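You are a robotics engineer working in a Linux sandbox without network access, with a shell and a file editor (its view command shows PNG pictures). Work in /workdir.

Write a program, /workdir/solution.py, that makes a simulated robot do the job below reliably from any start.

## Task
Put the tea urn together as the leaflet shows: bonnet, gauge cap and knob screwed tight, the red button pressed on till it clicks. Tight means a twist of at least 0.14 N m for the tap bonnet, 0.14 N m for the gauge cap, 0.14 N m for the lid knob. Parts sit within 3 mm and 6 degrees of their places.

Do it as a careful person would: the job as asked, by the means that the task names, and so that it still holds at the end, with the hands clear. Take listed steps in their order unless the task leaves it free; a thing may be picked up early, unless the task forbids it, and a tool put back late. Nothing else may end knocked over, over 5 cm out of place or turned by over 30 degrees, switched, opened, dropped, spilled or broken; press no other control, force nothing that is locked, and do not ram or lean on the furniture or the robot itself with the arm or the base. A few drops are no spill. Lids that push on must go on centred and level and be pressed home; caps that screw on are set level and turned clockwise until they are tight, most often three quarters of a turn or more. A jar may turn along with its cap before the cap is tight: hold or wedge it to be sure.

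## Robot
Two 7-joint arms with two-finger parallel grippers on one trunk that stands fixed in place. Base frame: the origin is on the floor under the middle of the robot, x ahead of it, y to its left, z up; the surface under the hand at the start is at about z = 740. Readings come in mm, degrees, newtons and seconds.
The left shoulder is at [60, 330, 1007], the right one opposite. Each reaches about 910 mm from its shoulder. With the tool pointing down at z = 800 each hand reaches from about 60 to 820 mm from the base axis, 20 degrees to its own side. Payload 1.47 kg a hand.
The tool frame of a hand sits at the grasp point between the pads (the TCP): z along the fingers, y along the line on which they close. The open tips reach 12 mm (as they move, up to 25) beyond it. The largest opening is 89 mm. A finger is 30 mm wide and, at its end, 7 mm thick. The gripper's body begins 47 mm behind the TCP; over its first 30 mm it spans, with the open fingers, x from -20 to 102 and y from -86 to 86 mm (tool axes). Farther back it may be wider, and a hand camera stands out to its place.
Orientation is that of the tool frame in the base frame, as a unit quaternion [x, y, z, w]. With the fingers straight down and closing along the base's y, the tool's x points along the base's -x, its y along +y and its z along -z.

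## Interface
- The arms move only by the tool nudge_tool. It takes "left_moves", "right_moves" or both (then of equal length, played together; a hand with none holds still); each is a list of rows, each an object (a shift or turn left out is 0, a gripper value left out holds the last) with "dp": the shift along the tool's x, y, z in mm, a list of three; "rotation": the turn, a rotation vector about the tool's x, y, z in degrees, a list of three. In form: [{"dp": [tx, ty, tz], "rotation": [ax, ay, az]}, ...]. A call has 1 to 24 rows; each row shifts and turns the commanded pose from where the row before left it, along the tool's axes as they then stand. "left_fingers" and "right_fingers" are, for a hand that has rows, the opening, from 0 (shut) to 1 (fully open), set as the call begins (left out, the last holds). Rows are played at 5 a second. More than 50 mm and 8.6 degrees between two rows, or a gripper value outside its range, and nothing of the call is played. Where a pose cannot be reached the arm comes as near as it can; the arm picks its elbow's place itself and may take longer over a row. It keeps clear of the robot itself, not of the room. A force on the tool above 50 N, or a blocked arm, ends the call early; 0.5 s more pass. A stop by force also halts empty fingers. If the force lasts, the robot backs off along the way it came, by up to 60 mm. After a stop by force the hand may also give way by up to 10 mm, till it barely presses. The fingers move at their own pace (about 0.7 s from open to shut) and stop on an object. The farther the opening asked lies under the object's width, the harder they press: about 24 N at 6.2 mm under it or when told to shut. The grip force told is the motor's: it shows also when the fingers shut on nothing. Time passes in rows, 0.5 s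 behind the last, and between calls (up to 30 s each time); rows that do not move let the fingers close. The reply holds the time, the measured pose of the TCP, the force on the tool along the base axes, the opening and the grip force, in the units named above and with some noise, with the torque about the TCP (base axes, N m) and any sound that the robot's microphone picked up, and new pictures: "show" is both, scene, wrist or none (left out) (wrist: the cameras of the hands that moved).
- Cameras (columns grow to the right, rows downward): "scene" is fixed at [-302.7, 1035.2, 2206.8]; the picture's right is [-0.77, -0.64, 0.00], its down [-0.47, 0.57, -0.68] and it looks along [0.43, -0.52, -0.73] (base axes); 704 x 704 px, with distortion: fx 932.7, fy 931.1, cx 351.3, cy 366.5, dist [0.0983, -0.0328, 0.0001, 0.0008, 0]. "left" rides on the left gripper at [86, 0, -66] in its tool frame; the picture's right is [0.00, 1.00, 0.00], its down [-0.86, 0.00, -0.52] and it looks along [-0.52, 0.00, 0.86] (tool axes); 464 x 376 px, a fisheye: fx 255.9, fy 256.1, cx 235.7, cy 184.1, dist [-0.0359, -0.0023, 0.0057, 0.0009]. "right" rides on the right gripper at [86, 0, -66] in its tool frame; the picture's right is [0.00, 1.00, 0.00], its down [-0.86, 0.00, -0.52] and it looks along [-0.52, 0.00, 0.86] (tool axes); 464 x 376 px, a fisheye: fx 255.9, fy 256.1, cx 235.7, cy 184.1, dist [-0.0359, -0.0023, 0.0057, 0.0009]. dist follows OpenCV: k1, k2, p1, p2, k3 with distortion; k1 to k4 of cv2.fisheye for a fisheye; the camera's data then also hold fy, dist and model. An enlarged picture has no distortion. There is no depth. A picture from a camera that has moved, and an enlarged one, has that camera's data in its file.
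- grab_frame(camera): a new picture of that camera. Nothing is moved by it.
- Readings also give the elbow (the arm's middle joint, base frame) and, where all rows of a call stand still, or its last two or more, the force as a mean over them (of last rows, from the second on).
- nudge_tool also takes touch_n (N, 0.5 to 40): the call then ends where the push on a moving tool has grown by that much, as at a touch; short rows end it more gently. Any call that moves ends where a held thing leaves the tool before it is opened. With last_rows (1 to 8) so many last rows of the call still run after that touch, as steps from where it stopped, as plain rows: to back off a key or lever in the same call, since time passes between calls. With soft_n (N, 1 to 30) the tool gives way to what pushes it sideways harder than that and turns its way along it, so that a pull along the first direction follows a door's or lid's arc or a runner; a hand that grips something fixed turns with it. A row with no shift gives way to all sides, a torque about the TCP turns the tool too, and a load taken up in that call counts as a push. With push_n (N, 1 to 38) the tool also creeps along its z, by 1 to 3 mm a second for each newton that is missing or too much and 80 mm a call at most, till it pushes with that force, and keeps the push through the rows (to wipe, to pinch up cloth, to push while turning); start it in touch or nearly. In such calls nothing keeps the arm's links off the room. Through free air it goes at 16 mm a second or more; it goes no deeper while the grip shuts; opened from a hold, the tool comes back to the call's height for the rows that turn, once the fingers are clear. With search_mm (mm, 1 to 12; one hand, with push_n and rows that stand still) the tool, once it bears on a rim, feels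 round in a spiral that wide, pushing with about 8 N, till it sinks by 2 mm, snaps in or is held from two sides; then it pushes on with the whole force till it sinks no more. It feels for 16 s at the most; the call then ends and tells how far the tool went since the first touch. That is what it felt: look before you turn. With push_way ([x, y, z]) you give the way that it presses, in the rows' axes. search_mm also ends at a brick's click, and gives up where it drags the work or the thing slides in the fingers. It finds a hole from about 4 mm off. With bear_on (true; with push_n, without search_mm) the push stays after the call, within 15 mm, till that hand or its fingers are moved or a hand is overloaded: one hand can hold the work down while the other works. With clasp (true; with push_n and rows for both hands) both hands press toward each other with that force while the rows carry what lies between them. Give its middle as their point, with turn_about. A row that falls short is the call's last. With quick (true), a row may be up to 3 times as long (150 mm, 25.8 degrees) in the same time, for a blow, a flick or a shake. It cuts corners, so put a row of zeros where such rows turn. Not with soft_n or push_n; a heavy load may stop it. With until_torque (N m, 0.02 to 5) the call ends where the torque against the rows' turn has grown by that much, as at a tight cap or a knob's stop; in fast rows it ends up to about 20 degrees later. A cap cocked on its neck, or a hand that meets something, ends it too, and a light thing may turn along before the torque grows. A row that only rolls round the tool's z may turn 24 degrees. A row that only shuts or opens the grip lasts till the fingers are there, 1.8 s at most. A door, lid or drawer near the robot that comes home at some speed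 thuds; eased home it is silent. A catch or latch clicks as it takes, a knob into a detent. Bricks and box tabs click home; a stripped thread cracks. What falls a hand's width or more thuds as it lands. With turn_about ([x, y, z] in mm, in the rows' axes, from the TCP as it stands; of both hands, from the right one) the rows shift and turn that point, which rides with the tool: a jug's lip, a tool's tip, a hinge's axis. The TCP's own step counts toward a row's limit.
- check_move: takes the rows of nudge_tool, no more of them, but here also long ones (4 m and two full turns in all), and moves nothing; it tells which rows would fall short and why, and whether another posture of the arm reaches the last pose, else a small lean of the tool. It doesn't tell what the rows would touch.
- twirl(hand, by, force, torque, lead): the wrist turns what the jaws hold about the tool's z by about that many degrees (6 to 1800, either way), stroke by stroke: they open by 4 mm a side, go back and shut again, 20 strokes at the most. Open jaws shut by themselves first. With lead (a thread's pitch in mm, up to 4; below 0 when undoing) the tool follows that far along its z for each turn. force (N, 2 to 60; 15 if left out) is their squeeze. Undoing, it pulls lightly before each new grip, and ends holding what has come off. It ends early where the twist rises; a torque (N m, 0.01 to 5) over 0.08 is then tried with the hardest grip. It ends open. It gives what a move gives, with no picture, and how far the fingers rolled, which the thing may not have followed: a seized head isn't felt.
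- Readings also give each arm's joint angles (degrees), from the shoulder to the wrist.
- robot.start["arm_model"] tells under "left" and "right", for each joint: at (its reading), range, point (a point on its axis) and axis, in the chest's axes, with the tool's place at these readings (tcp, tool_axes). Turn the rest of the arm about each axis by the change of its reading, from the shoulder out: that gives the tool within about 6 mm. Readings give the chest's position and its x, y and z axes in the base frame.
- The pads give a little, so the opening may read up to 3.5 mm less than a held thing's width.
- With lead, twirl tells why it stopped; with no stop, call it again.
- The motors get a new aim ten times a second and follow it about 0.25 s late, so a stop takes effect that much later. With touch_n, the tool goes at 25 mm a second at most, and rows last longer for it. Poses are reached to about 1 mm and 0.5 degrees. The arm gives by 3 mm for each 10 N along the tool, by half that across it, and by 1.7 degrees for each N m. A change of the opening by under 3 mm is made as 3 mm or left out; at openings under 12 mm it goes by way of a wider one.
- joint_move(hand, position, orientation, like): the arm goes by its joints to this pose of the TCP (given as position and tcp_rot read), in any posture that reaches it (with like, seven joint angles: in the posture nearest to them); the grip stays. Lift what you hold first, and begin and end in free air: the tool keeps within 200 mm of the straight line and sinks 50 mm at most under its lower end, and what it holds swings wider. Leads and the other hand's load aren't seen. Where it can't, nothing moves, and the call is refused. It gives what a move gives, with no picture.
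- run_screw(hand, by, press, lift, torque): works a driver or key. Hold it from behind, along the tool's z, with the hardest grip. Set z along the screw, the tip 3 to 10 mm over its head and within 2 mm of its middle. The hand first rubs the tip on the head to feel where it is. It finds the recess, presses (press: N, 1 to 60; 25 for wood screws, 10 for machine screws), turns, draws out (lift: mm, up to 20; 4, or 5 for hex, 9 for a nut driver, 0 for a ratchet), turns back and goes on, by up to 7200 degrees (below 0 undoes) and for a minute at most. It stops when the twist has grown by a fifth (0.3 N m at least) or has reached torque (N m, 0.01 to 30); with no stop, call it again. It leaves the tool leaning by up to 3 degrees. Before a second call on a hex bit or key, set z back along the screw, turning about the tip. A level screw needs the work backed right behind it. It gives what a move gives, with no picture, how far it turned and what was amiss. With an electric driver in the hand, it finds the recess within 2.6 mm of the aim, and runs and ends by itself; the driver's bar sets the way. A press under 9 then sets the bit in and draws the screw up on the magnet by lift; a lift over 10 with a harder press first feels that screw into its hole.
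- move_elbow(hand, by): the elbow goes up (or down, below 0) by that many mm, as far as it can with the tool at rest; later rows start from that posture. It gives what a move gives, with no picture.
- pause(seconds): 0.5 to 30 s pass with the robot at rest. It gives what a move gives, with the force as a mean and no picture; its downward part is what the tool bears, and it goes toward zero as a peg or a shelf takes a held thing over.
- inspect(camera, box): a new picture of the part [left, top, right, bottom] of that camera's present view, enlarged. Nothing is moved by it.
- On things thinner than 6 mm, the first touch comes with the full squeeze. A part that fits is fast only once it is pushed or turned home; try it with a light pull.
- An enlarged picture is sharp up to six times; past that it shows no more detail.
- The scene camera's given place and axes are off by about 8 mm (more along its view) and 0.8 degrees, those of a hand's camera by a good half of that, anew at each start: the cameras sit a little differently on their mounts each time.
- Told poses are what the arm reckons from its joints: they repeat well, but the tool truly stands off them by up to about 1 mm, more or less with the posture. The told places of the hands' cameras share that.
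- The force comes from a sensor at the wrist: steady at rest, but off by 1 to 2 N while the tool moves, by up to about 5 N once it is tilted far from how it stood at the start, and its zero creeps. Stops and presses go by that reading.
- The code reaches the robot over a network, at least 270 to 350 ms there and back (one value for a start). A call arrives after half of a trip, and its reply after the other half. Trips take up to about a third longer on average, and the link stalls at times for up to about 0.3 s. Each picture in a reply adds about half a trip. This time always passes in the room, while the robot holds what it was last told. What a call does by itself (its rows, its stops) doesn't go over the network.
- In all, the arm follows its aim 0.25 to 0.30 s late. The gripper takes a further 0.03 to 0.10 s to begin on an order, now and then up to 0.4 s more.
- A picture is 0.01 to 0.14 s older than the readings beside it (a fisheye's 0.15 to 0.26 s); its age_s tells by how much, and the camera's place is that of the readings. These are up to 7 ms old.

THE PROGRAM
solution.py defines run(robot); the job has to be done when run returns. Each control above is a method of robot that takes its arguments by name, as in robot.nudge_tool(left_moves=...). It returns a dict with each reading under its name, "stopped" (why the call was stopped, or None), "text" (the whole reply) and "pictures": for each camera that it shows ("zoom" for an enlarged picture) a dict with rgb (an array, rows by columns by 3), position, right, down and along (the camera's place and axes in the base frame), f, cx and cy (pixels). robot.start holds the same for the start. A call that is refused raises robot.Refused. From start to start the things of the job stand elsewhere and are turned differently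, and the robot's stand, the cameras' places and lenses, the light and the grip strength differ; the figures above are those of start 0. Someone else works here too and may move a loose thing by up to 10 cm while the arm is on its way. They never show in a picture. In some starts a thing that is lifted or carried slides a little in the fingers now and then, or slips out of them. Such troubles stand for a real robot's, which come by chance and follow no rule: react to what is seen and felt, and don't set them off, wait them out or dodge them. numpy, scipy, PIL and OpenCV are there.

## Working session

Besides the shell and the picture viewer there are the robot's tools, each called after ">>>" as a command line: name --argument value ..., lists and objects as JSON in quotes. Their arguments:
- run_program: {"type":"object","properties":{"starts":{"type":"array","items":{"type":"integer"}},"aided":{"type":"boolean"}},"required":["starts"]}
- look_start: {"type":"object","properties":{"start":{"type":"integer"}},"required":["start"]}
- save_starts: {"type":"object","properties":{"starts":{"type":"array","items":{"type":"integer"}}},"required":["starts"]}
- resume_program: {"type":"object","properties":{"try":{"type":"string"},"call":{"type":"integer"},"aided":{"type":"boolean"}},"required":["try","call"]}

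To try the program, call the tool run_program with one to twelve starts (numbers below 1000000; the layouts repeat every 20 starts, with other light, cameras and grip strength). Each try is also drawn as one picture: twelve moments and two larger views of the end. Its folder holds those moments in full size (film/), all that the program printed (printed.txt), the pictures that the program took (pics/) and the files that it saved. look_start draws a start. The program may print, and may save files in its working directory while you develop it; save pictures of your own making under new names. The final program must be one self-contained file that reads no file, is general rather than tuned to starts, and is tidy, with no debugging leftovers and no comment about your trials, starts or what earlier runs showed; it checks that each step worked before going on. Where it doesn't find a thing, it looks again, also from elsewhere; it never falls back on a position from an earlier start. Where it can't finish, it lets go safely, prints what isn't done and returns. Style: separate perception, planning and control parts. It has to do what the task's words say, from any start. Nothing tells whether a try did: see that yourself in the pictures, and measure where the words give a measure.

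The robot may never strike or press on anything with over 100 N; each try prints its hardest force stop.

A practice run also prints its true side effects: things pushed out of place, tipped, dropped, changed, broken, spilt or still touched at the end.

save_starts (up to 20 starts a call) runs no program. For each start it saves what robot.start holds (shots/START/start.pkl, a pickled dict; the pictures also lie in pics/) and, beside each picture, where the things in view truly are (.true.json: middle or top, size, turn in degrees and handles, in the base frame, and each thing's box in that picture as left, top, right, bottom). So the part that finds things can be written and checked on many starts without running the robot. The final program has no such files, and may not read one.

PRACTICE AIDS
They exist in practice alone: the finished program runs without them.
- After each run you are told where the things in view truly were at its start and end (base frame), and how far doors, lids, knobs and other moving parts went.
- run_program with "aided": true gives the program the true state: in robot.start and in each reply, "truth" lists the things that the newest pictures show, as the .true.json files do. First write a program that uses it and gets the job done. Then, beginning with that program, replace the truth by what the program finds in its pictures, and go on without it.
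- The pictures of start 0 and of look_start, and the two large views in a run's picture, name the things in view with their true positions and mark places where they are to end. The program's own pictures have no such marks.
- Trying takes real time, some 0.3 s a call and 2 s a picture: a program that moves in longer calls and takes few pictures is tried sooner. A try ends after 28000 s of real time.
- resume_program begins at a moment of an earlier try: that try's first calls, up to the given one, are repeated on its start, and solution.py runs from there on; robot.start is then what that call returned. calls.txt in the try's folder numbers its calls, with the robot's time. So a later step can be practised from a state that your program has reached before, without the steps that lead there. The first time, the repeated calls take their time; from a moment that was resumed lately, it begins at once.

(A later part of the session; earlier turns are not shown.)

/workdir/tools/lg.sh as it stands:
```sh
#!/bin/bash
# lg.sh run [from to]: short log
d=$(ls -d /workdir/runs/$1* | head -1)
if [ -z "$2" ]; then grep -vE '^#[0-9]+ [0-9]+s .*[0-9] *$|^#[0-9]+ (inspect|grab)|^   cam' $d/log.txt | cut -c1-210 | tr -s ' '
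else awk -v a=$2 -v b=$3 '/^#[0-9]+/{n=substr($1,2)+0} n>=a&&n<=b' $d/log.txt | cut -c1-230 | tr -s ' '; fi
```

>>> run_program --starts '[20,22,24,29,30,32,34,35,36,37,38,39]' --aided true

```text
start 20: the program ran to its end; ended at 1242 s after 629 calls; force stops 0; side effects: none; picture: runs/020_start20/film.png
truly, at the start (base frame, mm): drip pan middle [683.0, 403.0, 750.0], turned 112.0 degrees; drip grid middle [343.0, 351.0, 753.0], turned -9.0 degrees; tap plunger middle [479.0, 464.0, 763.0], turned -73.0 degrees; tap spring middle [573.0, -245.0, 746.0], turned 177.0 degrees; gauge tube middle [694.0, -327.0, 822.0], turned -84.0 degrees; pump stem middle [431.0, 355.0, 801.0], turned -149.0 degrees; leaf basket middle [645.0, 268.0, 762.0], turned 28.0 degrees; white filter disc middle [344.0, 230.0, 756.0], turned 2.0 degrees; water spreader middle [485.0, 243.0, 748.0], turned -90.0 degrees; sealing ring middle [425.0, -421.0, 745.0], turned -96.0 degrees; urn lid middle [413.0, -193.0, 759.0], turned -15.0 degrees; tap bonnet middle [302.0, -5.0, 748.0], turned 59.0 degrees; red tap button middle [712.0, 115.0, 747.0], turned 52.0 degrees; gauge cap middle [747.0, -434.0, 754.0], turned -143.0 degrees; lid knob middle [603.0, -192.0, 751.0], turned -129.0 degrees; tea urn middle [510.0, 32.0, 868.0], turned -90.0 degrees
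truly, at the end (base frame, mm): drip pan middle [421.0, 50.0, 756.0], turned 90.0 degrees; drip grid middle [421.0, 50.0, 763.0], turned 90.0 degrees; pump stem middle [561.0, 49.0, 911.0], turned -170.0 degrees; leaf basket middle [643.0, 270.0, 762.0], turned 26.0 degrees; white filter disc middle [561.0, 49.0, 921.0], turned -15.0 degrees; water spreader middle [490.0, 243.0, 748.0], turned -92.0 degrees; sealing ring middle [497.0, -383.0, 745.0], turned -96.0 degrees; urn lid middle [413.0, -193.0, 759.0], turned -15.0 degrees; tap bonnet middle [420.0, 49.0, 884.0], turned 174.0 degrees; red tap button middle [419.0, 49.0, 906.0], turned 166.0 degrees; gauge cap middle [560.0, -61.0, 1002.0], turned -112.0 degrees; lid knob middle [603.0, -192.0, 751.0], turned -129.0 degrees; empty tier middle [485.0, -610.0, 765.0], turned -90.0 degrees
leaf basket: it slipped out of the fingers
SKIP leaf basket Dropped()
white filter disc: the white filter disc rests -4 mm above its seat
white filter disc: the white filter disc rests -4 mm above its seat
white filter disc: the white filter disc rests -4 mm above its seat
water spreader: the water spreader rests -6 mm above its seat
water spreader: the water spreader rests -7 mm above its seat
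water spreader: the water spreader rests -7 mm above its seat
water spreader: the water spreader rests -6 mm above its seat
SKIP water spreader Trouble('the water spreader could not be fitted')
sealing ring: the fingers don't hold the sealing ring: they stand at 0.0 mm
SKIP sealing ring Dropped()
fitted 10

start 22: the program ran to its end; ended at 951 s after 469 calls; force stops 0; side effects: none; picture: runs/020_start22/film.png
truly, at the start (base frame, mm): drip pan middle [607.0, 538.0, 750.0], turned 130.0 degrees; drip grid middle [403.0, 474.0, 753.0], turned -46.0 degrees; tap plunger middle [397.0, 183.0, 763.0], turned -159.0 degrees; tap spring middle [641.0, -375.0, 746.0], turned -115.0 degrees; gauge tube middle [598.0, -318.0, 822.0], turned -91.0 degrees; pump stem middle [680.0, 417.0, 801.0], turned -99.0 degrees; leaf basket middle [641.0, 238.0, 762.0], turned -178.0 degrees; white filter disc middle [560.0, 405.0, 756.0], turned -48.0 degrees; water spreader middle [502.0, 247.0, 748.0], turned -78.0 degrees; sealing ring middle [431.0, -402.0, 745.0], turned -30.0 degrees; urn lid middle [514.0, -181.0, 759.0], turned -83.0 degrees; tap bonnet middle [382.0, -213.0, 748.0], turned -21.0 degrees; red tap button middle [322.0, -167.0, 747.0], turned 167.0 degrees; gauge cap middle [708.0, -461.0, 754.0], turned -164.0 degrees; lid knob middle [643.0, -116.0, 751.0], turned -158.0 degrees; tea urn middle [510.0, 32.0, 868.0], turned -90.0 degrees
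truly, at the end (base frame, mm): drip pan middle [421.0, 50.0, 756.0], turned 90.0 degrees; drip grid middle [421.0, 50.0, 763.0], turned 90.0 degrees; tap plunger middle [410.0, 154.0, 763.0], turned 167.0 degrees; tap spring middle [641.0, -375.0, 746.0], turned -115.0 degrees; water spreader middle [561.0, 51.0, 958.0], turned -82.0 degrees; urn lid middle [560.0, 50.0, 1002.0], turned -58.0 degrees; tap bonnet middle [382.0, -213.0, 748.0], turned -21.0 degrees; red tap button middle [322.0, -167.0, 747.0], turned 167.0 degrees; gauge cap middle [560.0, -60.0, 1002.0], turned -141.0 degrees; lid knob middle [560.0, 50.0, 1023.0], turned -126.0 degrees; empty tier middle [485.0, -610.0, 765.0], turned -90.0 degrees
drip pan: the drip pan doesn't meet its stop where it should
drip grid: the drip grid has slid in the fingers
drip grid: the drip grid doesn't meet its stop where it should
tap plunger: the left arm was stopped: stopped (left hand): the held thing left the tool; the commanded pose is now the measured one
SKIP tap plunger Dropped()
fitted 11

start 24: the program ran to its end; ended at 869 s after 441 calls; force stops 0; side effects: none; picture: runs/020_start24/film.png
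truly, at the start (base frame, mm): drip pan middle [535.0, 420.0, 750.0], turned -94.0 degrees; drip grid middle [535.0, 511.0, 753.0], turned -51.0 degrees; tap plunger middle [245.0, 148.0, 763.0], turned -160.0 degrees; tap spring middle [508.0, -418.0, 746.0], turned 137.0 degrees; gauge tube middle [564.0, -474.0, 822.0], turned -94.0 degrees; pump stem middle [606.0, 285.0, 801.0], turned 154.0 degrees; leaf basket middle [525.0, 175.0, 762.0], turned -90.0 degrees; white filter disc middle [390.0, 423.0, 756.0], turned 134.0 degrees; water spreader middle [337.0, 193.0, 748.0], turned -82.0 degrees; sealing ring middle [335.0, -485.0, 745.0], turned -96.0 degrees; urn lid middle [420.0, -282.0, 759.0], turned -93.0 degrees; tap bonnet middle [246.0, -288.0, 748.0], turned -18.0 degrees; red tap button middle [542.0, -295.0, 747.0], turned 149.0 degrees; gauge cap middle [667.0, -303.0, 754.0], turned -156.0 degrees; lid knob middle [591.0, -177.0, 751.0], turned -97.0 degrees; tea urn middle [410.0, -18.0, 868.0], turned -90.0 degrees
truly, at the end (base frame, mm): drip pan middle [680.0, 0.0, 750.0], turned -180.0 degrees; drip grid middle [535.0, 511.0, 753.0], turned -51.0 degrees; tap spring middle [509.0, -417.0, 746.0], turned 172.0 degrees; water spreader middle [461.0, -1.0, 958.0], turned -92.0 degrees; sealing ring middle [459.0, -1.0, 978.0], turned -9.0 degrees; urn lid middle [461.0, 1.0, 1002.0], turned -56.0 degrees; tap bonnet middle [320.0, -1.0, 884.0], turned 130.0 degrees; red tap button middle [320.0, 0.0, 906.0], turned -42.0 degrees; gauge cap middle [460.0, -110.0, 1002.0], turned -133.0 degrees; lid knob middle [461.0, 1.0, 1023.0], turned -70.0 degrees; empty tier middle [385.0, -660.0, 765.0], turned -90.0 degrees; green chutney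 pot middle [483.0, -565.0, 753.0], turned -90.0 degrees; red pickle pot middle [557.0, -565.0, 753.0], turned -90.0 degrees; tube holder middle [564.0, -474.0, 757.0], turned -94.0 degrees
drip pan: it slipped out of the fingers
SKIP drip pan Dropped()
tap spring: it slipped out of the fingers
SKIP tap spring Dropped()
fitted 12

start 29: the program ran to its end; ended at 920 s after 460 calls; force stops 0; side effects: none; picture: runs/020_start29/film.png
truly, at the start (base frame, mm): drip pan middle [566.0, 450.0, 750.0], turned -86.0 degrees; drip grid middle [256.0, 266.0, 753.0], turned 160.0 degrees; tap plunger middle [275.0, 176.0, 763.0], turned -60.0 degrees; tap spring middle [518.0, -217.0, 746.0], turned 147.0 degrees; gauge tube middle [581.0, -417.0, 822.0], turned -98.0 degrees; pump stem middle [369.0, 497.0, 801.0], turned -99.0 degrees; leaf basket middle [589.0, 234.0, 762.0], turned -94.0 degrees; white filter disc middle [437.0, 345.0, 756.0], turned 154.0 degrees; water spreader middle [399.0, 176.0, 748.0], turned -94.0 degrees; sealing ring middle [339.0, -479.0, 745.0], turned -10.0 degrees; urn lid middle [365.0, -243.0, 759.0], turned -62.0 degrees; tap bonnet middle [236.0, 117.0, 748.0], turned 74.0 degrees; red tap button middle [643.0, -32.0, 747.0], turned 64.0 degrees; gauge cap middle [630.0, -495.0, 754.0], turned 140.0 degrees; lid knob middle [697.0, -222.0, 751.0], turned -154.0 degrees; tea urn middle [410.0, -18.0, 868.0], turned -90.0 degrees
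truly, at the end (base frame, mm): drip pan middle [619.0, 525.0, 750.0], turned -81.0 degrees; drip grid middle [256.0, 266.0, 753.0], turned 160.0 degrees; water spreader middle [460.0, -2.0, 958.0], turned -104.0 degrees; urn lid middle [462.0, 1.0, 1002.0], turned -39.0 degrees; tap bonnet middle [320.0, 0.0, 884.0], turned -60.0 degrees; red tap button middle [320.0, 0.0, 906.0], turned -141.0 degrees; lid knob middle [462.0, 1.0, 1023.0], turned -127.0 degrees; empty tier middle [385.0, -660.0, 765.0], turned -90.0 degrees; green chutney pot middle [483.0, -565.0, 753.0], turned -90.0 degrees; red pickle pot middle [557.0, -565.0, 753.0], turned -90.0 degrees
drip pan: the fingers don't hold the drip pan: they stand at 0.0 mm
SKIP drip pan Dropped()
fitted 13

start 30: the program ran to its end; ended at 1131 s after 594 calls; force stops 0; side effects: none; picture: runs/020_start30/film.png
truly, at the start (base frame, mm): drip pan middle [532.0, 567.0, 750.0], turned 132.0 degrees; drip grid middle [389.0, 539.0, 753.0], turned 89.0 degrees; tap plunger middle [359.0, 458.0, 763.0], turned -97.0 degrees; tap spring middle [636.0, 74.0, 746.0], turned 123.0 degrees; gauge tube middle [648.0, -274.0, 822.0], turned -95.0 degrees; pump stem middle [612.0, 426.0, 801.0], turned -84.0 degrees; leaf basket middle [573.0, 284.0, 762.0], turned 7.0 degrees; white filter disc middle [265.0, 358.0, 756.0], turned 156.0 degrees; water spreader middle [410.0, 314.0, 748.0], turned -89.0 degrees; sealing ring middle [345.0, -372.0, 745.0], turned -88.0 degrees; urn lid middle [377.0, -142.0, 759.0], turned -80.0 degrees; tap bonnet middle [232.0, 113.0, 748.0], turned 138.0 degrees; red tap button middle [514.0, -271.0, 747.0], turned -27.0 degrees; gauge cap middle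 [670.0, -143.0, 754.0], turned 170.0 degrees; lid knob middle [703.0, -347.0, 751.0], turned -149.0 degrees; tea urn middle [410.0, 82.0, 868.0], turned -90.0 degrees
truly, at the end (base frame, mm): drip pan middle [321.0, 99.0, 756.0], turned -90.0 degrees; drip grid middle [321.0, 99.0, 763.0], turned -90.0 degrees; urn lid middle [461.0, 100.0, 1002.0], turned -94.0 degrees; tap bonnet middle [320.0, 100.0, 884.0], turned -43.0 degrees; red tap button middle [321.0, 100.0, 906.0], turned 113.0 degrees; lid knob middle [461.0, 100.0, 1023.0], turned -141.0 degrees; empty tier middle [385.0, -560.0, 765.0], turned -90.0 degrees; green chutney pot middle [483.0, -465.0, 753.0], turned -90.0 degrees; chapati tier middle [390.0, -725.0, 765.0], turned -90.0 degrees; curry tier middle [540.0, -585.0, 765.0], turned -90.0 degrees; red pickle pot middle [557.0, -465.0, 753.0], turned -90.0 degrees
lid knob: the lid knob is not where it was seen
fitted 15

start 32: the program ran to its end; ended at 949 s after 469 calls; force stops 0; side effects: none; picture: runs/020_start32/film.png
truly, at the start (base frame, mm): drip pan middle [499.0, 388.0, 750.0], turned 40.0 degrees; drip grid middle [272.0, 305.0, 753.0], turned 175.0 degrees; tap plunger middle [241.0, 170.0, 763.0], turned 6.0 degrees; tap spring middle [288.0, -269.0, 746.0], turned -138.0 degrees; gauge tube middle [585.0, -374.0, 822.0], turned -90.0 degrees; pump stem middle [299.0, 455.0, 801.0], turned -70.0 degrees; leaf basket middle [557.0, 153.0, 762.0], turned -109.0 degrees; white filter disc middle [378.0, 298.0, 756.0], turned -85.0 degrees; water spreader middle [337.0, 137.0, 748.0], turned -92.0 degrees; sealing ring middle [341.0, -548.0, 745.0], turned 1.0 degrees; urn lid middle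 [437.0, -280.0, 759.0], turned -78.0 degrees; tap bonnet middle [245.0, -218.0, 748.0], turned -70.0 degrees; red tap button middle [440.0, -416.0, 747.0], turned -67.0 degrees; gauge cap middle [652.0, -200.0, 754.0], turned 44.0 degrees; lid knob middle [611.0, -498.0, 751.0], turned 164.0 degrees; tea urn middle [410.0, -68.0, 868.0], turned -90.0 degrees
truly, at the end (base frame, mm): drip pan middle [321.0, -50.0, 756.0], turned -90.0 degrees; drip grid middle [321.0, -50.0, 763.0], turned 90.0 degrees; gauge tube middle [461.0, -161.0, 933.0], turned -70.0 degrees; water spreader middle [460.0, -51.0, 958.0], turned -102.0 degrees; urn lid middle [462.0, -50.0, 1002.0], turned -54.0 degrees; red tap button middle [321.0, -50.0, 906.0], turned 119.0 degrees; gauge cap middle [461.0, -160.0, 1002.0], turned 49.0 degrees; lid knob middle [462.0, -50.0, 1023.0], turned -139.0 degrees; empty tier middle [385.0, -710.0, 765.0], turned -90.0 degrees; green chutney pot middle [483.0, -615.0, 753.0], turned -90.0 degrees; red tin lid middle [395.0, 739.0, 746.0], turned -90.0 degrees
fitted 15

start 34: the program ran to its end; ended at 721 s after 377 calls; force stops 0; side effects: none; picture: runs/020_start34/film.png
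truly, at the start (base frame, mm): drip pan middle [569.0, 410.0, 750.0], turned 174.0 degrees; drip grid middle [373.0, 493.0, 753.0], turned 110.0 degrees; tap plunger middle [343.0, 103.0, 763.0], turned -20.0 degrees; tap spring middle [721.0, 103.0, 746.0], turned 145.0 degrees; gauge tube middle [601.0, -442.0, 822.0], turned -92.0 degrees; pump stem middle [370.0, 201.0, 801.0], turned 162.0 degrees; leaf basket middle [650.0, 249.0, 762.0], turned -70.0 degrees; white filter disc middle [398.0, 322.0, 756.0], turned 103.0 degrees; water spreader middle [488.0, 183.0, 748.0], turned -96.0 degrees; sealing ring middle [430.0, -482.0, 745.0], turned 92.0 degrees; urn lid middle [580.0, -253.0, 759.0], turned -88.0 degrees; tap bonnet middle [339.0, 10.0, 748.0], turned 80.0 degrees; red tap button middle [710.0, -460.0, 747.0], turned 27.0 degrees; gauge cap middle [769.0, -106.0, 754.0], turned 75.0 degrees; lid knob middle [744.0, 25.0, 751.0], turned -85.0 degrees; tea urn middle [510.0, -18.0, 868.0], turned -90.0 degrees
truly, at the end (base frame, mm): drip pan middle [420.0, -1.0, 756.0], turned -90.0 degrees; drip grid middle [380.0, 496.0, 753.0], turned 113.0 degrees; gauge tube middle [560.0, -110.0, 933.0], turned -56.0 degrees; pump stem middle [369.0, 202.0, 801.0], turned 167.0 degrees; leaf basket middle [650.0, 249.0, 762.0], turned -70.0 degrees; white filter disc middle [398.0, 322.0, 756.0], turned 103.0 degrees; water spreader middle [488.0, 183.0, 748.0], turned -96.0 degrees; sealing ring middle [430.0, -482.0, 745.0], turned 92.0 degrees; urn lid middle [580.0, -253.0, 759.0], turned -88.0 degrees; tap bonnet middle [420.0, 0.0, 884.0], turned 95.0 degrees; red tap button middle [421.0, 0.0, 906.0], turned -103.0 degrees; gauge cap middle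 [560.0, -110.0, 1002.0], turned -117.0 degrees; lid knob middle [744.0, 25.0, 751.0], turned -85.0 degrees; empty tier middle [485.0, -660.0, 765.0], turned -90.0 degrees
drip grid: it slipped out of the fingers
SKIP drip grid Dropped()
pump stem: it slipped out of the fingers
SKIP pump stem Dropped()
fitted 7

start 35: the program ran to its end; ended at 955 s after 498 calls; force stops 0; side effects: none; picture: runs/020_start35/film.png
truly, at the start (base frame, mm): drip pan middle [408.0, 387.0, 750.0], turned -22.0 degrees; drip grid middle [448.0, 510.0, 753.0], turned -144.0 degrees; tap plunger middle [556.0, 176.0, 763.0], turned 54.0 degrees; tap spring middle [789.0, -33.0, 746.0], turned -28.0 degrees; gauge tube middle [610.0, -282.0, 822.0], turned -91.0 degrees; pump stem middle [392.0, 183.0, 801.0], turned -95.0 degrees; leaf basket middle [619.0, 360.0, 762.0], turned 145.0 degrees; white filter disc middle [591.0, 511.0, 756.0], turned -95.0 degrees; water spreader middle [719.0, 99.0, 748.0], turned 2.0 degrees; sealing ring middle [449.0, -424.0, 745.0], turned 100.0 degrees; urn lid middle [464.0, -205.0, 759.0], turned -83.0 degrees; tap bonnet middle [658.0, -137.0, 748.0], turned -88.0 degrees; red tap button middle [715.0, -214.0, 747.0], turned 10.0 degrees; gauge cap middle [692.0, -22.0, 754.0], turned 166.0 degrees; lid knob middle [754.0, -280.0, 751.0], turned 123.0 degrees; tea urn middle [510.0, 32.0, 868.0], turned -90.0 degrees
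truly, at the end (base frame, mm): drip pan middle [420.0, 50.0, 756.0], turned 90.0 degrees; drip grid middle [421.0, 51.0, 763.0], turned -90.0 degrees; tap plunger middle [420.0, 50.0, 885.0], turned -162.0 degrees; gauge tube middle [560.0, -59.0, 933.0], turned 168.0 degrees; pump stem middle [393.0, 182.0, 801.0], turned -90.0 degrees; leaf basket middle [619.0, 360.0, 762.0], turned 145.0 degrees; white filter disc middle [591.0, 511.0, 756.0], turned -95.0 degrees; water spreader middle [719.0, 99.0, 748.0], turned 2.0 degrees; sealing ring middle [449.0, -424.0, 745.0], turned 100.0 degrees; urn lid middle [464.0, -205.0, 759.0], turned -83.0 degrees; tap bonnet middle [420.0, 50.0, 884.0], turned 172.0 degrees; red tap button middle [420.0, 50.0, 906.0], turned -135.0 degrees; gauge cap middle [560.0, -60.0, 1002.0], turned -99.0 degrees; lid knob middle [754.0, -280.0, 751.0], turned 123.0 degrees; empty tier middle [485.0, -610.0, 765.0], turned -90.0 degrees
tap bonnet: the tap bonnet is not where it was seen
pump stem: it slipped out of the fingers
SKIP pump stem Dropped()
fitted 8

start 36: the program ran to its end; ended at 998 s after 486 calls; force stops 0; side effects: none; picture: runs/020_start36/film.png
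truly, at the start (base frame, mm): drip pan middle [510.0, 355.0, 750.0], turned -58.0 degrees; drip grid middle [404.0, 505.0, 753.0], turned -1.0 degrees; tap plunger middle [230.0, 47.0, 763.0], turned 156.0 degrees; tap spring middle [620.0, -57.0, 746.0], turned 89.0 degrees; gauge tube middle [586.0, -442.0, 822.0], turned -92.0 degrees; pump stem middle [493.0, 461.0, 801.0], turned -50.0 degrees; leaf basket middle [479.0, 213.0, 762.0], turned -116.0 degrees; white filter disc middle [362.0, 378.0, 756.0], turned -60.0 degrees; water spreader middle [318.0, 217.0, 748.0], turned 160.0 degrees; sealing ring middle [425.0, -424.0, 745.0], turned -88.0 degrees; urn lid middle [450.0, -229.0, 759.0], turned -83.0 degrees; tap bonnet middle [305.0, -277.0, 748.0], turned -96.0 degrees; red tap button middle [253.0, -248.0, 747.0], turned 140.0 degrees; gauge cap middle [698.0, -244.0, 754.0], turned -52.0 degrees; lid knob middle [639.0, -176.0, 751.0], turned -76.0 degrees; tea urn middle [410.0, -18.0, 868.0], turned -90.0 degrees
truly, at the end (base frame, mm): drip pan middle [320.0, 0.0, 756.0], turned 90.0 degrees; drip grid middle [320.0, 0.0, 763.0], turned 90.0 degrees; gauge tube middle [460.0, -111.0, 933.0], turned -55.0 degrees; water spreader middle [320.0, 217.0, 748.0], turned 156.0 degrees; sealing ring middle [460.0, -2.0, 978.0], turned -21.0 degrees; urn lid middle [461.0, 0.0, 1002.0], turned -78.0 degrees; tap bonnet middle [320.0, 0.0, 884.0], turned 97.0 degrees; red tap button middle [319.0, 0.0, 906.0], turned -82.0 degrees; gauge cap middle [460.0, -110.0, 1002.0], turned -50.0 degrees; lid knob middle [461.0, 0.0, 1023.0], turned -69.0 degrees; empty tier middle [385.0, -660.0, 765.0], turned -90.0 degrees; green chutney pot middle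 [483.0, -565.0, 753.0], turned -90.0 degrees; red pickle pot middle [557.0, -565.0, 753.0], turned -90.0 degrees
water spreader: it slipped out of the fingers
SKIP water spreader Dropped()
fitted 14

start 37: the program ran to its end; ended at 1016 s after 506 calls; force stops 0; side effects: none; picture: runs/020_start37/film.png
truly, at the start (base frame, mm): drip pan middle [559.0, 476.0, 750.0], turned 131.0 degrees; drip grid middle [379.0, 452.0, 753.0], turned 129.0 degrees; tap plunger middle [271.0, -210.0, 763.0], turned 33.0 degrees; tap spring middle [632.0, 12.0, 746.0], turned -29.0 degrees; gauge tube middle [625.0, -402.0, 822.0], turned -61.0 degrees; pump stem middle [571.0, 347.0, 801.0], turned -116.0 degrees; leaf basket middle [560.0, 199.0, 762.0], turned -126.0 degrees; white filter disc middle [356.0, 319.0, 756.0], turned -134.0 degrees; water spreader middle [394.0, 173.0, 748.0], turned -95.0 degrees; sealing ring middle [374.0, -437.0, 745.0], turned 88.0 degrees; urn lid middle [413.0, -248.0, 759.0], turned -85.0 degrees; tap bonnet middle [229.0, 143.0, 748.0], turned 104.0 degrees; red tap button middle [488.0, -446.0, 747.0], turned -94.0 degrees; gauge cap middle [661.0, -73.0, 754.0], turned 56.0 degrees; lid knob middle [634.0, -267.0, 751.0], turned -37.0 degrees; tea urn middle [410.0, -18.0, 868.0], turned -90.0 degrees
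truly, at the end (base frame, mm): drip pan middle [321.0, 1.0, 756.0], turned 90.0 degrees; drip grid middle [322.0, 0.0, 763.0], turned -90.0 degrees; water spreader middle [461.0, 0.0, 958.0], turned -105.0 degrees; urn lid middle [462.0, 0.0, 1002.0], turned -55.0 degrees; tap bonnet middle [320.0, 0.0, 884.0], turned -19.0 degrees; red tap button middle [320.0, 1.0, 906.0], turned 76.0 degrees; gauge cap middle [460.0, -110.0, 1002.0], turned 44.0 degrees; lid knob middle [462.0, 0.0, 1023.0], turned 11.0 degrees; empty tier middle [385.0, -660.0, 765.0], turned -90.0 degrees; green chutney pot middle [483.0, -565.0, 753.0], turned -90.0 degrees; red pickle pot middle [557.0, -565.0, 753.0], turned -90.0 degrees
fitted 15

start 38: the program ran to its end; ended at 820 s after 411 calls; force stops 0; side effects: none; picture: runs/020_start38/film.png
truly, at the start (base frame, mm): drip pan middle [584.0, 567.0, 750.0], turned -9.0 degrees; drip grid middle [271.0, 249.0, 753.0], turned 62.0 degrees; tap plunger middle [219.0, 146.0, 763.0], turned -21.0 degrees; tap spring middle [532.0, -180.0, 746.0], turned 147.0 degrees; gauge tube middle [564.0, -317.0, 822.0], turned -59.0 degrees; pump stem middle [457.0, 409.0, 801.0], turned -4.0 degrees; leaf basket middle [544.0, 289.0, 762.0], turned -77.0 degrees; white filter disc middle [282.0, 441.0, 756.0], turned -66.0 degrees; water spreader middle [385.0, 288.0, 748.0], turned -88.0 degrees; sealing ring middle [340.0, -347.0, 745.0], turned -114.0 degrees; urn lid middle [383.0, -128.0, 759.0], turned -90.0 degrees; tap bonnet middle [225.0, -5.0, 748.0], turned -64.0 degrees; red tap button middle [503.0, -238.0, 747.0], turned -155.0 degrees; gauge cap middle [614.0, 45.0, 754.0], turned -166.0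 degrees; lid knob middle [246.0, -86.0, 751.0], turned -72.0 degrees; tea urn middle [410.0, 82.0, 868.0], turned -90.0 degrees
truly, at the end (base frame, mm): drip pan middle [318.0, 96.0, 756.0], turned -89.0 degrees; drip grid middle [270.0, 248.0, 753.0], turned 65.0 degrees; gauge tube middle [460.0, -12.0, 933.0], turned -17.0 degrees; pump stem middle [459.0, 98.0, 911.0], turned -58.0 degrees; leaf basket middle [460.0, 98.0, 927.0], turned -111.0 degrees; water spreader middle [460.0, 97.0, 958.0], turned -113.0 degrees; sealing ring middle [343.0, -348.0, 745.0], turned -115.0 degrees; urn lid middle [383.0, -128.0, 759.0], turned -90.0 degrees; tap bonnet middle [318.0, 96.0, 884.0], turned 37.0 degrees; red tap button middle [319.0, 96.0, 906.0], turned 1.0 degrees; lid knob middle [246.0, -86.0, 751.0], turned -72.0 degrees; empty tier middle [385.0, -560.0, 765.0], turned -90.0 degrees; green chutney pot middle [483.0, -465.0, 753.0], turned -90.0 degrees; chapati tier middle [390.0, -725.0, 765.0], turned -90.0 degrees; curry tier middle [540.0, -585.0, 765.0], turned -90.0 degrees; red pickle pot middle [557.0, -465.0, 753.0], turned -90.0 degrees
drip grid: it slipped out of the fingers
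SKIP drip grid Dropped()
sealing ring: it slipped out of the fingers
SKIP sealing ring Dropped()
fitted 11

start 39: the program ran to its end; ended at 1427 s after 702 calls; force stops 0; side effects: none; picture: runs/020_start39/film.png
truly, at the start (base frame, mm): drip pan middle [555.0, 506.0, 750.0], turned 83.0 degrees; drip grid middle [420.0, 503.0, 753.0], turned 114.0 degrees; tap plunger middle [238.0, -16.0, 763.0], turned 169.0 degrees; tap spring middle [583.0, 106.0, 746.0], turned -1.0 degrees; gauge tube middle [543.0, -387.0, 822.0], turned -119.0 degrees; pump stem middle [536.0, 385.0, 801.0], turned -97.0 degrees; leaf basket middle [548.0, 224.0, 762.0], turned 115.0 degrees; white filter disc middle [315.0, 341.0, 756.0], turned 164.0 degrees; water spreader middle [331.0, 202.0, 748.0], turned -96.0 degrees; sealing ring middle [281.0, -446.0, 745.0], turned 110.0 degrees; urn lid middle [461.0, -230.0, 759.0], turned -86.0 degrees; tap bonnet middle [238.0, 39.0, 748.0], turned 39.0 degrees; red tap button middle [665.0, -353.0, 747.0], turned -83.0 degrees; gauge cap middle [584.0, -216.0, 754.0], turned -61.0 degrees; lid knob middle [643.0, -24.0, 751.0], turned -84.0 degrees; tea urn middle [410.0, -18.0, 868.0], turned -90.0 degrees
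truly, at the end (base frame, mm): drip pan middle [550.0, 508.0, 750.0], turned 83.0 degrees; drip grid middle [420.0, 503.0, 753.0], turned 114.0 degrees; tap plunger middle [266.0, -19.0, 749.0], turned 116.0 degrees; water spreader middle [461.0, 0.0, 958.0], turned -106.0 degrees; urn lid middle [461.0, 1.0, 1002.0], turned -61.0 degrees; tap bonnet middle [238.0, 39.0, 748.0], turned 39.0 degrees; red tap button middle [665.0, -353.0, 747.0], turned -83.0 degrees; gauge cap middle [460.0, -110.0, 1002.0], turned -49.0 degrees; lid knob middle [461.0, 1.0, 1023.0], turned -9.0 degrees; empty tier middle [385.0, -660.0, 765.0], turned -90.0 degrees; green chutney pot middle [483.0, -565.0, 753.0], turned -90.0 degrees; red pickle pot middle [557.0, -565.0, 753.0], turned -90.0 degrees
drip pan: the drip pan meets something 14 mm above the table
drip pan: the drip pan meets something 14 mm above the table
drip pan: the drip pan meets something 13 mm above the table
drip pan: the drip pan meets something 13 mm above the table
SKIP drip pan Trouble('the drip pan could not be fitted')
tap plunger: the tap plunger is not where it was seen
tap plunger: the tap plunger is not where it was seen
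tap plunger: the tap plunger is not to be seen
tap plunger: the tap plunger is not to be seen
SKIP tap plunger Trouble('the tap plunger could not be fitted')
leaf basket: the fingers didn't get down beside the leaf basket
leaf basket: the leaf basket is not where it was seen
fitted 9
```

```bash
cd /workdir; for s in 20 22 24 29 34 35 36 38; do echo == $s; awk '/^   gap/{buf=""; keep=1} keep{buf=buf "\n" $0} /^DROP/{print buf; keep=0}' runs/020_start$s/log.txt | grep -vE '^   (fit|TRUTH|held)|inspect|^$' | sed -E 's/ m \[[^]]*\]//; s/ f \[[^]]*\]//; s/STOP.*left the tool.*/LEFT/' | cut -c1-130 | tr -s ' '; done
```

```text
== 20
 gap 5.2 25.9 [-0.3 0.5 -0.9]
#409 764s nudge l 5 p [643.7 320.8 852.3] yaw -179.9 gap 0.0 22.3 LEFT
TROUBLE leaf basket it slipped out of the fingers
DROP leaf basket [643.7 320.8 852.3]
 gap 0.0 20.7 [0. 0.4 0.1]
TROUBLE sealing ring the fingers don't hold the sealing ring: they stand at 0.0 mm
DROP sealing ring [ 389.5 -485.6 768.5]
== 22
 gap 7.9 24.1 [0.1 0.1 0.6]
#213 422s nudge l 3 p [397.2 183.1 840.5] yaw 179.9 gap 7.9 24.3 
#214 424s nudge l 6 p [ 397.3 183.4 1092.6] yaw 179.9 gap 7.9 23.6 
#215 426s joint l 0 p [ 408. 150.6 1090.4] yaw 138.0 gap 0.0 19.2 LEFT
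 TEXT ['heard: thud']
TROUBLE tap plunger the left arm was stopped: stopped (left hand): the held thing left the tool; the commanded pose is now the mea
DROP tap plunger [ 408. 150.6 1090.4]
== 24
 gap 56.2 21.0 [-1.4 -0.1 0.4]
#76 144s nudge l 5 p [565.3 418.1 834.1] yaw 175.5 gap 56.2 21.1 
#77 146s nudge l 6 p [ 564.8 418.1 1068. ] yaw 175.6 gap 56.2 20.9 
#78 149s joint l 0 p [ 636.5 -18.9 1067.7] yaw 90.0 gap 56.2 20.9 
#79 150s nudge l 1 p [ 651.4 -22.4 1040.4] yaw 90.2 gap 56.2 21.1 
#80 152s nudge l 1 p [ 650.7 -22.3 1010.1] yaw 90.1 gap 56.2 20.6 
#81 153s nudge l 1 p [665.6 -26. 985.7] yaw 90.1 gap 56.2 20.7 
#82 154s nudge l 1 p [665.3 -25.8 975. ] yaw 90.1 gap 56.2 20.9 
#83 156s nudge l 1 p [666.1 -25. 979.7] yaw 90.1 gap 56.2 21.0 
#84 157s nudge l 1 p [681. -29.2 955.1] yaw 90.1 gap 56.2 21.0 
#85 158s nudge l 1 p [679.6 -29.3 947.2] yaw 90.2 gap 56.2 20.7 
#86 159s nudge l 1 p [680.2 -29.3 950.8] yaw 90.2 gap 56.2 20.4 
#87 160s nudge l 1 p [679.9 -29.7 921.2] yaw 90.2 gap 56.2 20.5 
#88 161s nudge l 1 p [681.6 -29.2 896.2] yaw 90.2 gap 56.2 20.3 
#89 162s nudge l 1 p [679.3 -29.5 891.2] yaw 90.1 gap 0.0 17.6 LEFT
 TEXT ['heard: thud']
TROUBLE drip pan it slipped out of the fingers
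DROP drip pan [679.3 -29.5 891.2]
 gap 14.8 21.1 [-0.2 0.3 0.2]
#125 226s nudge r 3 p [ 508.2 -417.3 805.5] yaw -45.1 gap 14.8 21.2 
#126 227s nudge r 6 p [ 509.7 -417.5 830.4] yaw -45.1 gap 0.0 16.6 LEFT
TROUBLE tap spring it slipped out of the fingers
DROP tap spring [ 509.7 -417.5 830.4]
== 29
 gap 0.0 15.9 [0.6 0.7 0.6]
TROUBLE drip pan the fingers don't hold the drip pan: they stand at 0.0 mm
DROP drip pan [535.2 448.9 773.8]
== 34
 gap 15.9 28.2 [ 0.6 -1.1 0.7]
#101 185s nudge l 4 p [404.8 505.3 843. ] yaw -160.0 gap 0.0 22.6 LEFT
TROUBLE drip grid it slipped out of the fingers
DROP drip grid [404.8 505.3 843. ]
 gap 8.9 27.5 [-0.2 -0.4 0.9]
#373 711s nudge l 4 p [369.8 201.3 926.2] yaw 150.0 gap 0.0 23.7 LEFT
TROUBLE pump stem it slipped out of the fingers
DROP pump stem [369.8 201.3 926.2]
== 35
 gap 8.6 28.2 [ 0.8 -1. -0.6]
#494 944s nudge l 4 p [392.4 182.3 921.5] yaw 165.1 gap 0.0 22.6 LEFT
TROUBLE pump stem it slipped out of the fingers
DROP pump stem [392.4 182.3 921.5]
== 36
 gap 17.9 19.6 [0.6 0.1 0.5]
#397 806s nudge l 5 p [318.4 216.9 836.7] yaw 149.9 gap 17.9 19.9 
#398 808s nudge l 6 p [319.1 216.8 955.1] yaw 149.9 gap 0.0 16.1 LEFT
TROUBLE water spreader it slipped out of the fingers
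DROP water spreader [319.1 216.8 955.1]
== 38
 gap 16.0 27.0 [-0.1 0.1 0. ]
#101 194s nudge l 4 p [300.3 234.5 835.7] yaw 152.3 gap 0.0 22.0 LEFT
TROUBLE drip grid it slipped out of the fingers
DROP drip grid [300.3 234.5 835.7]
 gap 8.7 27.1 [-0.5 0.3 0. ]
#407 810s nudge r 5 p [ 393.5 -399.1 825.4] yaw -135.2 gap 0.0 21.5 LEFT
TROUBLE sealing ring it slipped out of the fingers
DROP sealing ring [ 393.5 -399.1 825.4]
```

```bash
cd /workdir && tools/lg.sh 020_start39 | grep -vE '^(spot|   calfit)' | head -50 | cut -c1-170; echo; tools/lg.sh 020_start22 | grep -E 'slid|hinged|gate|inhand|TRUTH|TROUBLE|CHECK' | head -36 | cut -c1-170
```

```text
rim [462. -6. 740.]
 calfit 0 [ 8.67 -1.43 -5.08 -0.22 -0.55 -0.12 -1.12 5.86 -0.02] 0.89
cal [ 8.67 -1.43 -5.08] [-0.22 -0.55 -0.12] [460.88 -0.14 740. ] -0.021483182636567216 0.8864331245422363
 calfit 0 [-4.43 1.54 0.02 -0.71 0.04 0.08 -0.63 0.08 -0.06] 0.90
cal [-4.43 1.54 0.02] [-0.71 0.04 0.08] [460.24 -0.06 740. ] -0.08051320244893731 0.8960014581680298
=== state 70 surveyed cpu 24
plan drip pan left pitch 32 yaw -6 -> -0 risk 11 cost 32 spot None
 fit 1 at [554.78 506.01 740. ] d [1.21 0.12 0. ] [ 0. 0. -0.88] sup 0.87
 TRUTH look drip pan [555.0, 506.0, 750.0] z [740.0, 760.0] tilt 0 yaw 83.0 age 0
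 gap 56.1 27.8 [ 0.2 0. -0.2]
 fit 2 at [292.68 0.46 783.76] d [2.18 0.2 0.14] [ 0.11 -0.3 0.06] sup 0.89
 fit 3 at [293.05 0.25 783.71] d [2.55 0. 0.09] [ 0. -0.46 -0. ] sup 0.89
 fit 4 at [293.15 0.43 783.67] d [ 0.1 0.18 -0.04] [0.11 0.01 0.13] sup 0.90
 inhand drip pan 0.89 0.90 [2.65 0.18 0.05] [ 0.1 -0.45 0.13]
 fit 5 at [459.76 0.2 740. ] d [-0.81 0.3 0. ] [0. 0. 0.] sup 0.92
 TRUTH hover drip pan [291.0, 0.0, 794.0] z [784.0, 804.0] tilt 0 yaw 90.0 age 0
 held [292.68 0.4 793.76] tilt 0.3
#86 163s nudge l 16 {'touch_n': 3.5} p [278.9 -0.6 787.5] yaw 0.1 f [0.5 0. 0.4] m [-0.01 0.01 -0.01] gap 56.1 27.5 STOP in row 7 (left hand): touch; 's line, as far alon
#87 164s nudge l 13 {'touch_n': 3.5} p [279.2 -0.7 787.5] yaw 0.0 f [0.1 0. 0.5] m [-0.01 -0.02 -0.02] gap 56.1 27.9 STOP in row 4 (left hand): touch; 's line, as far alo
 gate 12.5 (0, 0) True [311.86 -0.51 13.94] [0.1 0. 0.5]
#89 168s nudge l 15 {'touch_n': 3.5} p [279.4 0.7 787.6] yaw 0.1 f [0.1 0.3 0.8] m [-0.04 0.01 -0.03] gap 56.1 28.1 STOP in row 6 (left hand): touch; 's line, as far alon
#90 170s nudge l 13 {'touch_n': 3.5} p [279.3 0.6 787.5] yaw 0.2 f [-0.1 0.1 1.1] m [-0.03 0.06 -0.03] gap 56.1 27.2 STOP in row 5 (left hand): touch; 's line, as far alo
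 gate 12.5 (0, 1) True [312.03 0.59 14. ] [-0.1 0.1 1.1]
#92 173s nudge l 15 {'touch_n': 3.5} p [278.9 -1.3 787.5] yaw 0.4 f [0.3 0.1 1.1] m [ 0. 0.04 -0.01] gap 56.1 27.9 STOP in row 6 (left hand): touch; 's line, as far along
#93 174s nudge l 13 {'touch_n': 3.5} p [278.9 -1.1 787.6] yaw 0.2 f [ 0. -0.3 0.6] m [0.02 0.05 0. ] gap 56.1 27.7 STOP in row 4 (left hand): touch; 's line, as far along
 gate 12.5 (0, -1) True [311.63 -1.11 14.1 ] [ 0. -0.3 0.6]
#95 177s nudge l 15 {'touch_n': 3.5} p [279. 1.6 787.5] yaw 0.4 f [0.1 0.1 0.7] m [-0.01 0. -0.01] gap 56.1 28.2 STOP in row 6 (left hand): touch; 's line, as far along a
#96 179s nudge l 13 {'touch_n': 3.5} p [278.9 1.7 787.5] yaw 0.4 f [0.3 0. 0.9] m [0. 0.01 0.01] gap 56.1 27.7 STOP in row 4 (left hand): touch; 's line, as far along as 
 gate 12.5 (0, 2) True [311.63 1.73 14. ] [0.3 0. 0.9]
#98 182s nudge l 16 {'touch_n': 3.5} p [278.8 -1.8 787.7] yaw 0.2 f [0.5 0.1 0. ] m [-0.02 0.02 -0.02] gap 56.1 28.0 STOP in row 5 (left hand): touch; 's line, as far alo
#99 184s nudge l 13 {'touch_n': 3.5} p [278.8 -2.5 787.5] yaw 0.2 f [0.3 0.1 1. ] m [-0.02 0.03 -0.01] gap 56.1 28.0 STOP in row 4 (left hand): touch; 's line, as far alo
 gate 12.5 (0, -2) True [311.53 -2.51 14. ] [0.3 0.1 1. ]
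#101 187s nudge l 16 {'touch_n': 3.5} p [279.3 2.7 787.5] yaw 0.2 f [0.5 0.3 0.8] m [-0.04 0.06 -0.04] gap 56.1 28.2 STOP in row 7 (left hand): touch; 's line, as far alo
#102 189s nudge l 13 {'touch_n': 3.5} p [279.1 2.6 787.5] yaw 0.4 f [0.2 0.2 0.9] m [-0.03 0.06 -0.03] gap 56.1 27.6 STOP in row 4 (left hand): touch; 's line, as far alo
 gate 12.5 (0, 3) True [311.83 2.47 14. ] [0.2 0.2 0.9]
#104 192s nudge l 16 {'touch_n': 3.5} p [279.1 -3.9 787.4] yaw 0.0 f [0. 0.1 0.9] m [-0.01 -0.01 -0.02] gap 56.1 28.1 STOP in row 6 (left hand): touch; 's line, as far al
#105 194s nudge l 13 {'touch_n': 3.5} p [279.5 -3.6 787.4] yaw 0.0 f [0.3 0.2 1.5] m [-0.01 0.07 -0.02] gap 56.1 27.7 STOP in row 5 (left hand): touch; 's line, as far al
 gate 12.5 (0, -3) True [312.17 -3.49 13.84] [0.3 0.2 1.5]
 pull False 20.536529044085682 [ 0.3 0.2 -0.7]
TROUBLE drip pan the drip pan meets something 14 mm above the table
#118 222s nudge l 5 {'touch_n': 3.5} p [523.2 510. 773.8] yaw -6.4 f [0. 0. 0.6] m [0.01 0.01 0. ] gap 56.1 28.2 STOP in row 5 (left hand): touch; 's line, as far along a
#119 223s nudge l 5 {'touch_n': 3.5} p [522.7 509.7 773.8] yaw -6.4 f [0. 0.2 0.5] m [-0.01 -0.02 -0.02] gap 56.1 28.5 STOP in row 4 (left hand): touch; 's line, as far a
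 gate 18.0 (0, 0) True [555.2 506.18 0.26] [0. 0.2 0.5]
plan drip pan left pitch 32 yaw -7 -> -0 risk 11 cost 31 spot None
 fit 6 at [553.32 506.68 740. ] d [-1.92 0.26 0. ] [0. 0. 0.02] sup 0.88
 TRUTH look drip pan [554.0, 506.0, 750.0] z [740.0, 760.0] tilt 0 yaw 84.0 age 0
 gap 56.1 27.7 [ 0.3 0.2 -0.2]
 fit 7 at [293.39 0.71 783.57] d [2.53 0.56 0.23] [ 0.31 -0.41 0.44] sup 0.82
 fit 8 at [290.84 0.14 784.36] d [-0.02 0. 1.02] [-0. 0.24 -0. ] sup 0.63
 fit 9 at [290.68 0.03 784.42] d [-0.15 -0.11 0.06] [-0.03 0.01 -0.06] sup 0.64

 TRUTH look drip pan [607.0, 538.0, 750.0] z [740.0, 760.0] tilt 0 yaw 130.0 age 0
 inhand drip pan 0.91 0.89 [1.15 0.24 0.85] [ 0.17 -0.64 0.21]
 TRUTH hover drip pan [388.0, 50.0, 792.0] z [782.0, 803.0] tilt 0 yaw 90.0 age 0
 gate 12.5 (0, 0) True [412.33 51.56 6.75] [-0.1 0. 0.7]
 slid True [3.74 1.58 0.99] [-0.7 -0.4 0.3]
TROUBLE drip pan the drip pan doesn't meet its stop where it should
 gate 18.0 (0, 0) True [608.82 538.98 6.41] [ 0.1 -0.2 0.6]
 TRUTH look drip pan [607.0, 536.0, 750.0] z [740.0, 760.0] tilt 0 yaw 130.0 age 0
 inhand drip pan 0.91 0.88 [ 0.92 0.28 -1.18] [0.15 2.55 0.25]
 TRUTH hover drip pan [389.0, 49.0, 791.0] z [779.0, 803.0] tilt 3 yaw 90.0 age 0
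 gate 12.5 (0, 0) True [412.07 51.01 6.88] [-0.2 -0.3 1.2]
 slid True [3.18 1.26 1.12] [-1.3 -0.3 0.2]
CHECK drip pan [-0.27 1.46 0.73] 0.91
 TRUTH end drip pan [420.0, 50.0, 756.0] z [746.0, 766.0] tilt 0 yaw 90.0 age 0
 TRUTH look drip grid [403.0, 474.0, 753.0] z [740.0, 767.0] tilt 0 yaw -46.0 age 0
 inhand drip grid 0.51 0.79 [-1.68 0.46 -4.5 ] [0.49 8.45 0.75]
 TRUTH hover drip grid [387.0, 50.0, 803.0] z [784.0, 821.0] tilt 9 yaw 90.0 age 0
TROUBLE drip grid the drip grid has slid in the fingers
 gate 18.0 (0, 0) True [402.31 475.66 0.54] [0. 0.1 0.5]
 TRUTH look drip grid [404.0, 477.0, 753.0] z [740.0, 767.0] tilt 0 yaw -46.0 age 0
 inhand drip grid 0.84 0.89 [-0.36 0.31 0.26] [ 0.56 1.08 -0.12]
 TRUTH hover drip grid [389.0, 50.0, 808.0] z [795.0, 822.0] tilt 0 yaw 90.0 age 0
 gate 26.0 (0, 0) False [423.78 51.87 19.95] [ 0. -0.1 0.2]
 hinged [416.57 51.17 10.18] [0.1 0. 1.2]
 slid True [3.55 1.16 0.48] [-0.5 0.1 0.6]
TROUBLE drip grid the drip grid doesn't meet its stop where it should
 gate 18.0 (0, 0) True [403.41 476.59 0.31] [ 0.3 -0.3 0.7]
 TRUTH look drip grid [404.0, 477.0, 753.0] z [740.0, 767.0] tilt 0 yaw -46.0 age 0
 inhand drip grid 0.73 0.80 [0.72 0.67 0.52] [ 0.38 -0.02 0.42]
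 TRUTH hover drip grid [391.0, 50.0, 808.0] z [795.0, 822.0] tilt 0 yaw 90.0 age 0
 gate 26.0 (0, 0) False [424.99 51.38 20.69] [0. 0. 0.]
 hinged [418.39 51.24 10.29] [-0.2 0.1 1.4]
 slid True [2.46 1.23 0.39] [-0.5 0.1 0.4]
CHECK drip grid [ 0.58 0.66 -0.22] 0.81
 TRUTH end drip grid [421.0, 50.0, 763.0] z [750.0, 777.0] tilt 0 yaw 90.0 age 0
 TRUTH look tap plunger [397.0, 183.0, 763.0] z [740.0, 786.0] tilt 0 yaw -159.0 age 0
```

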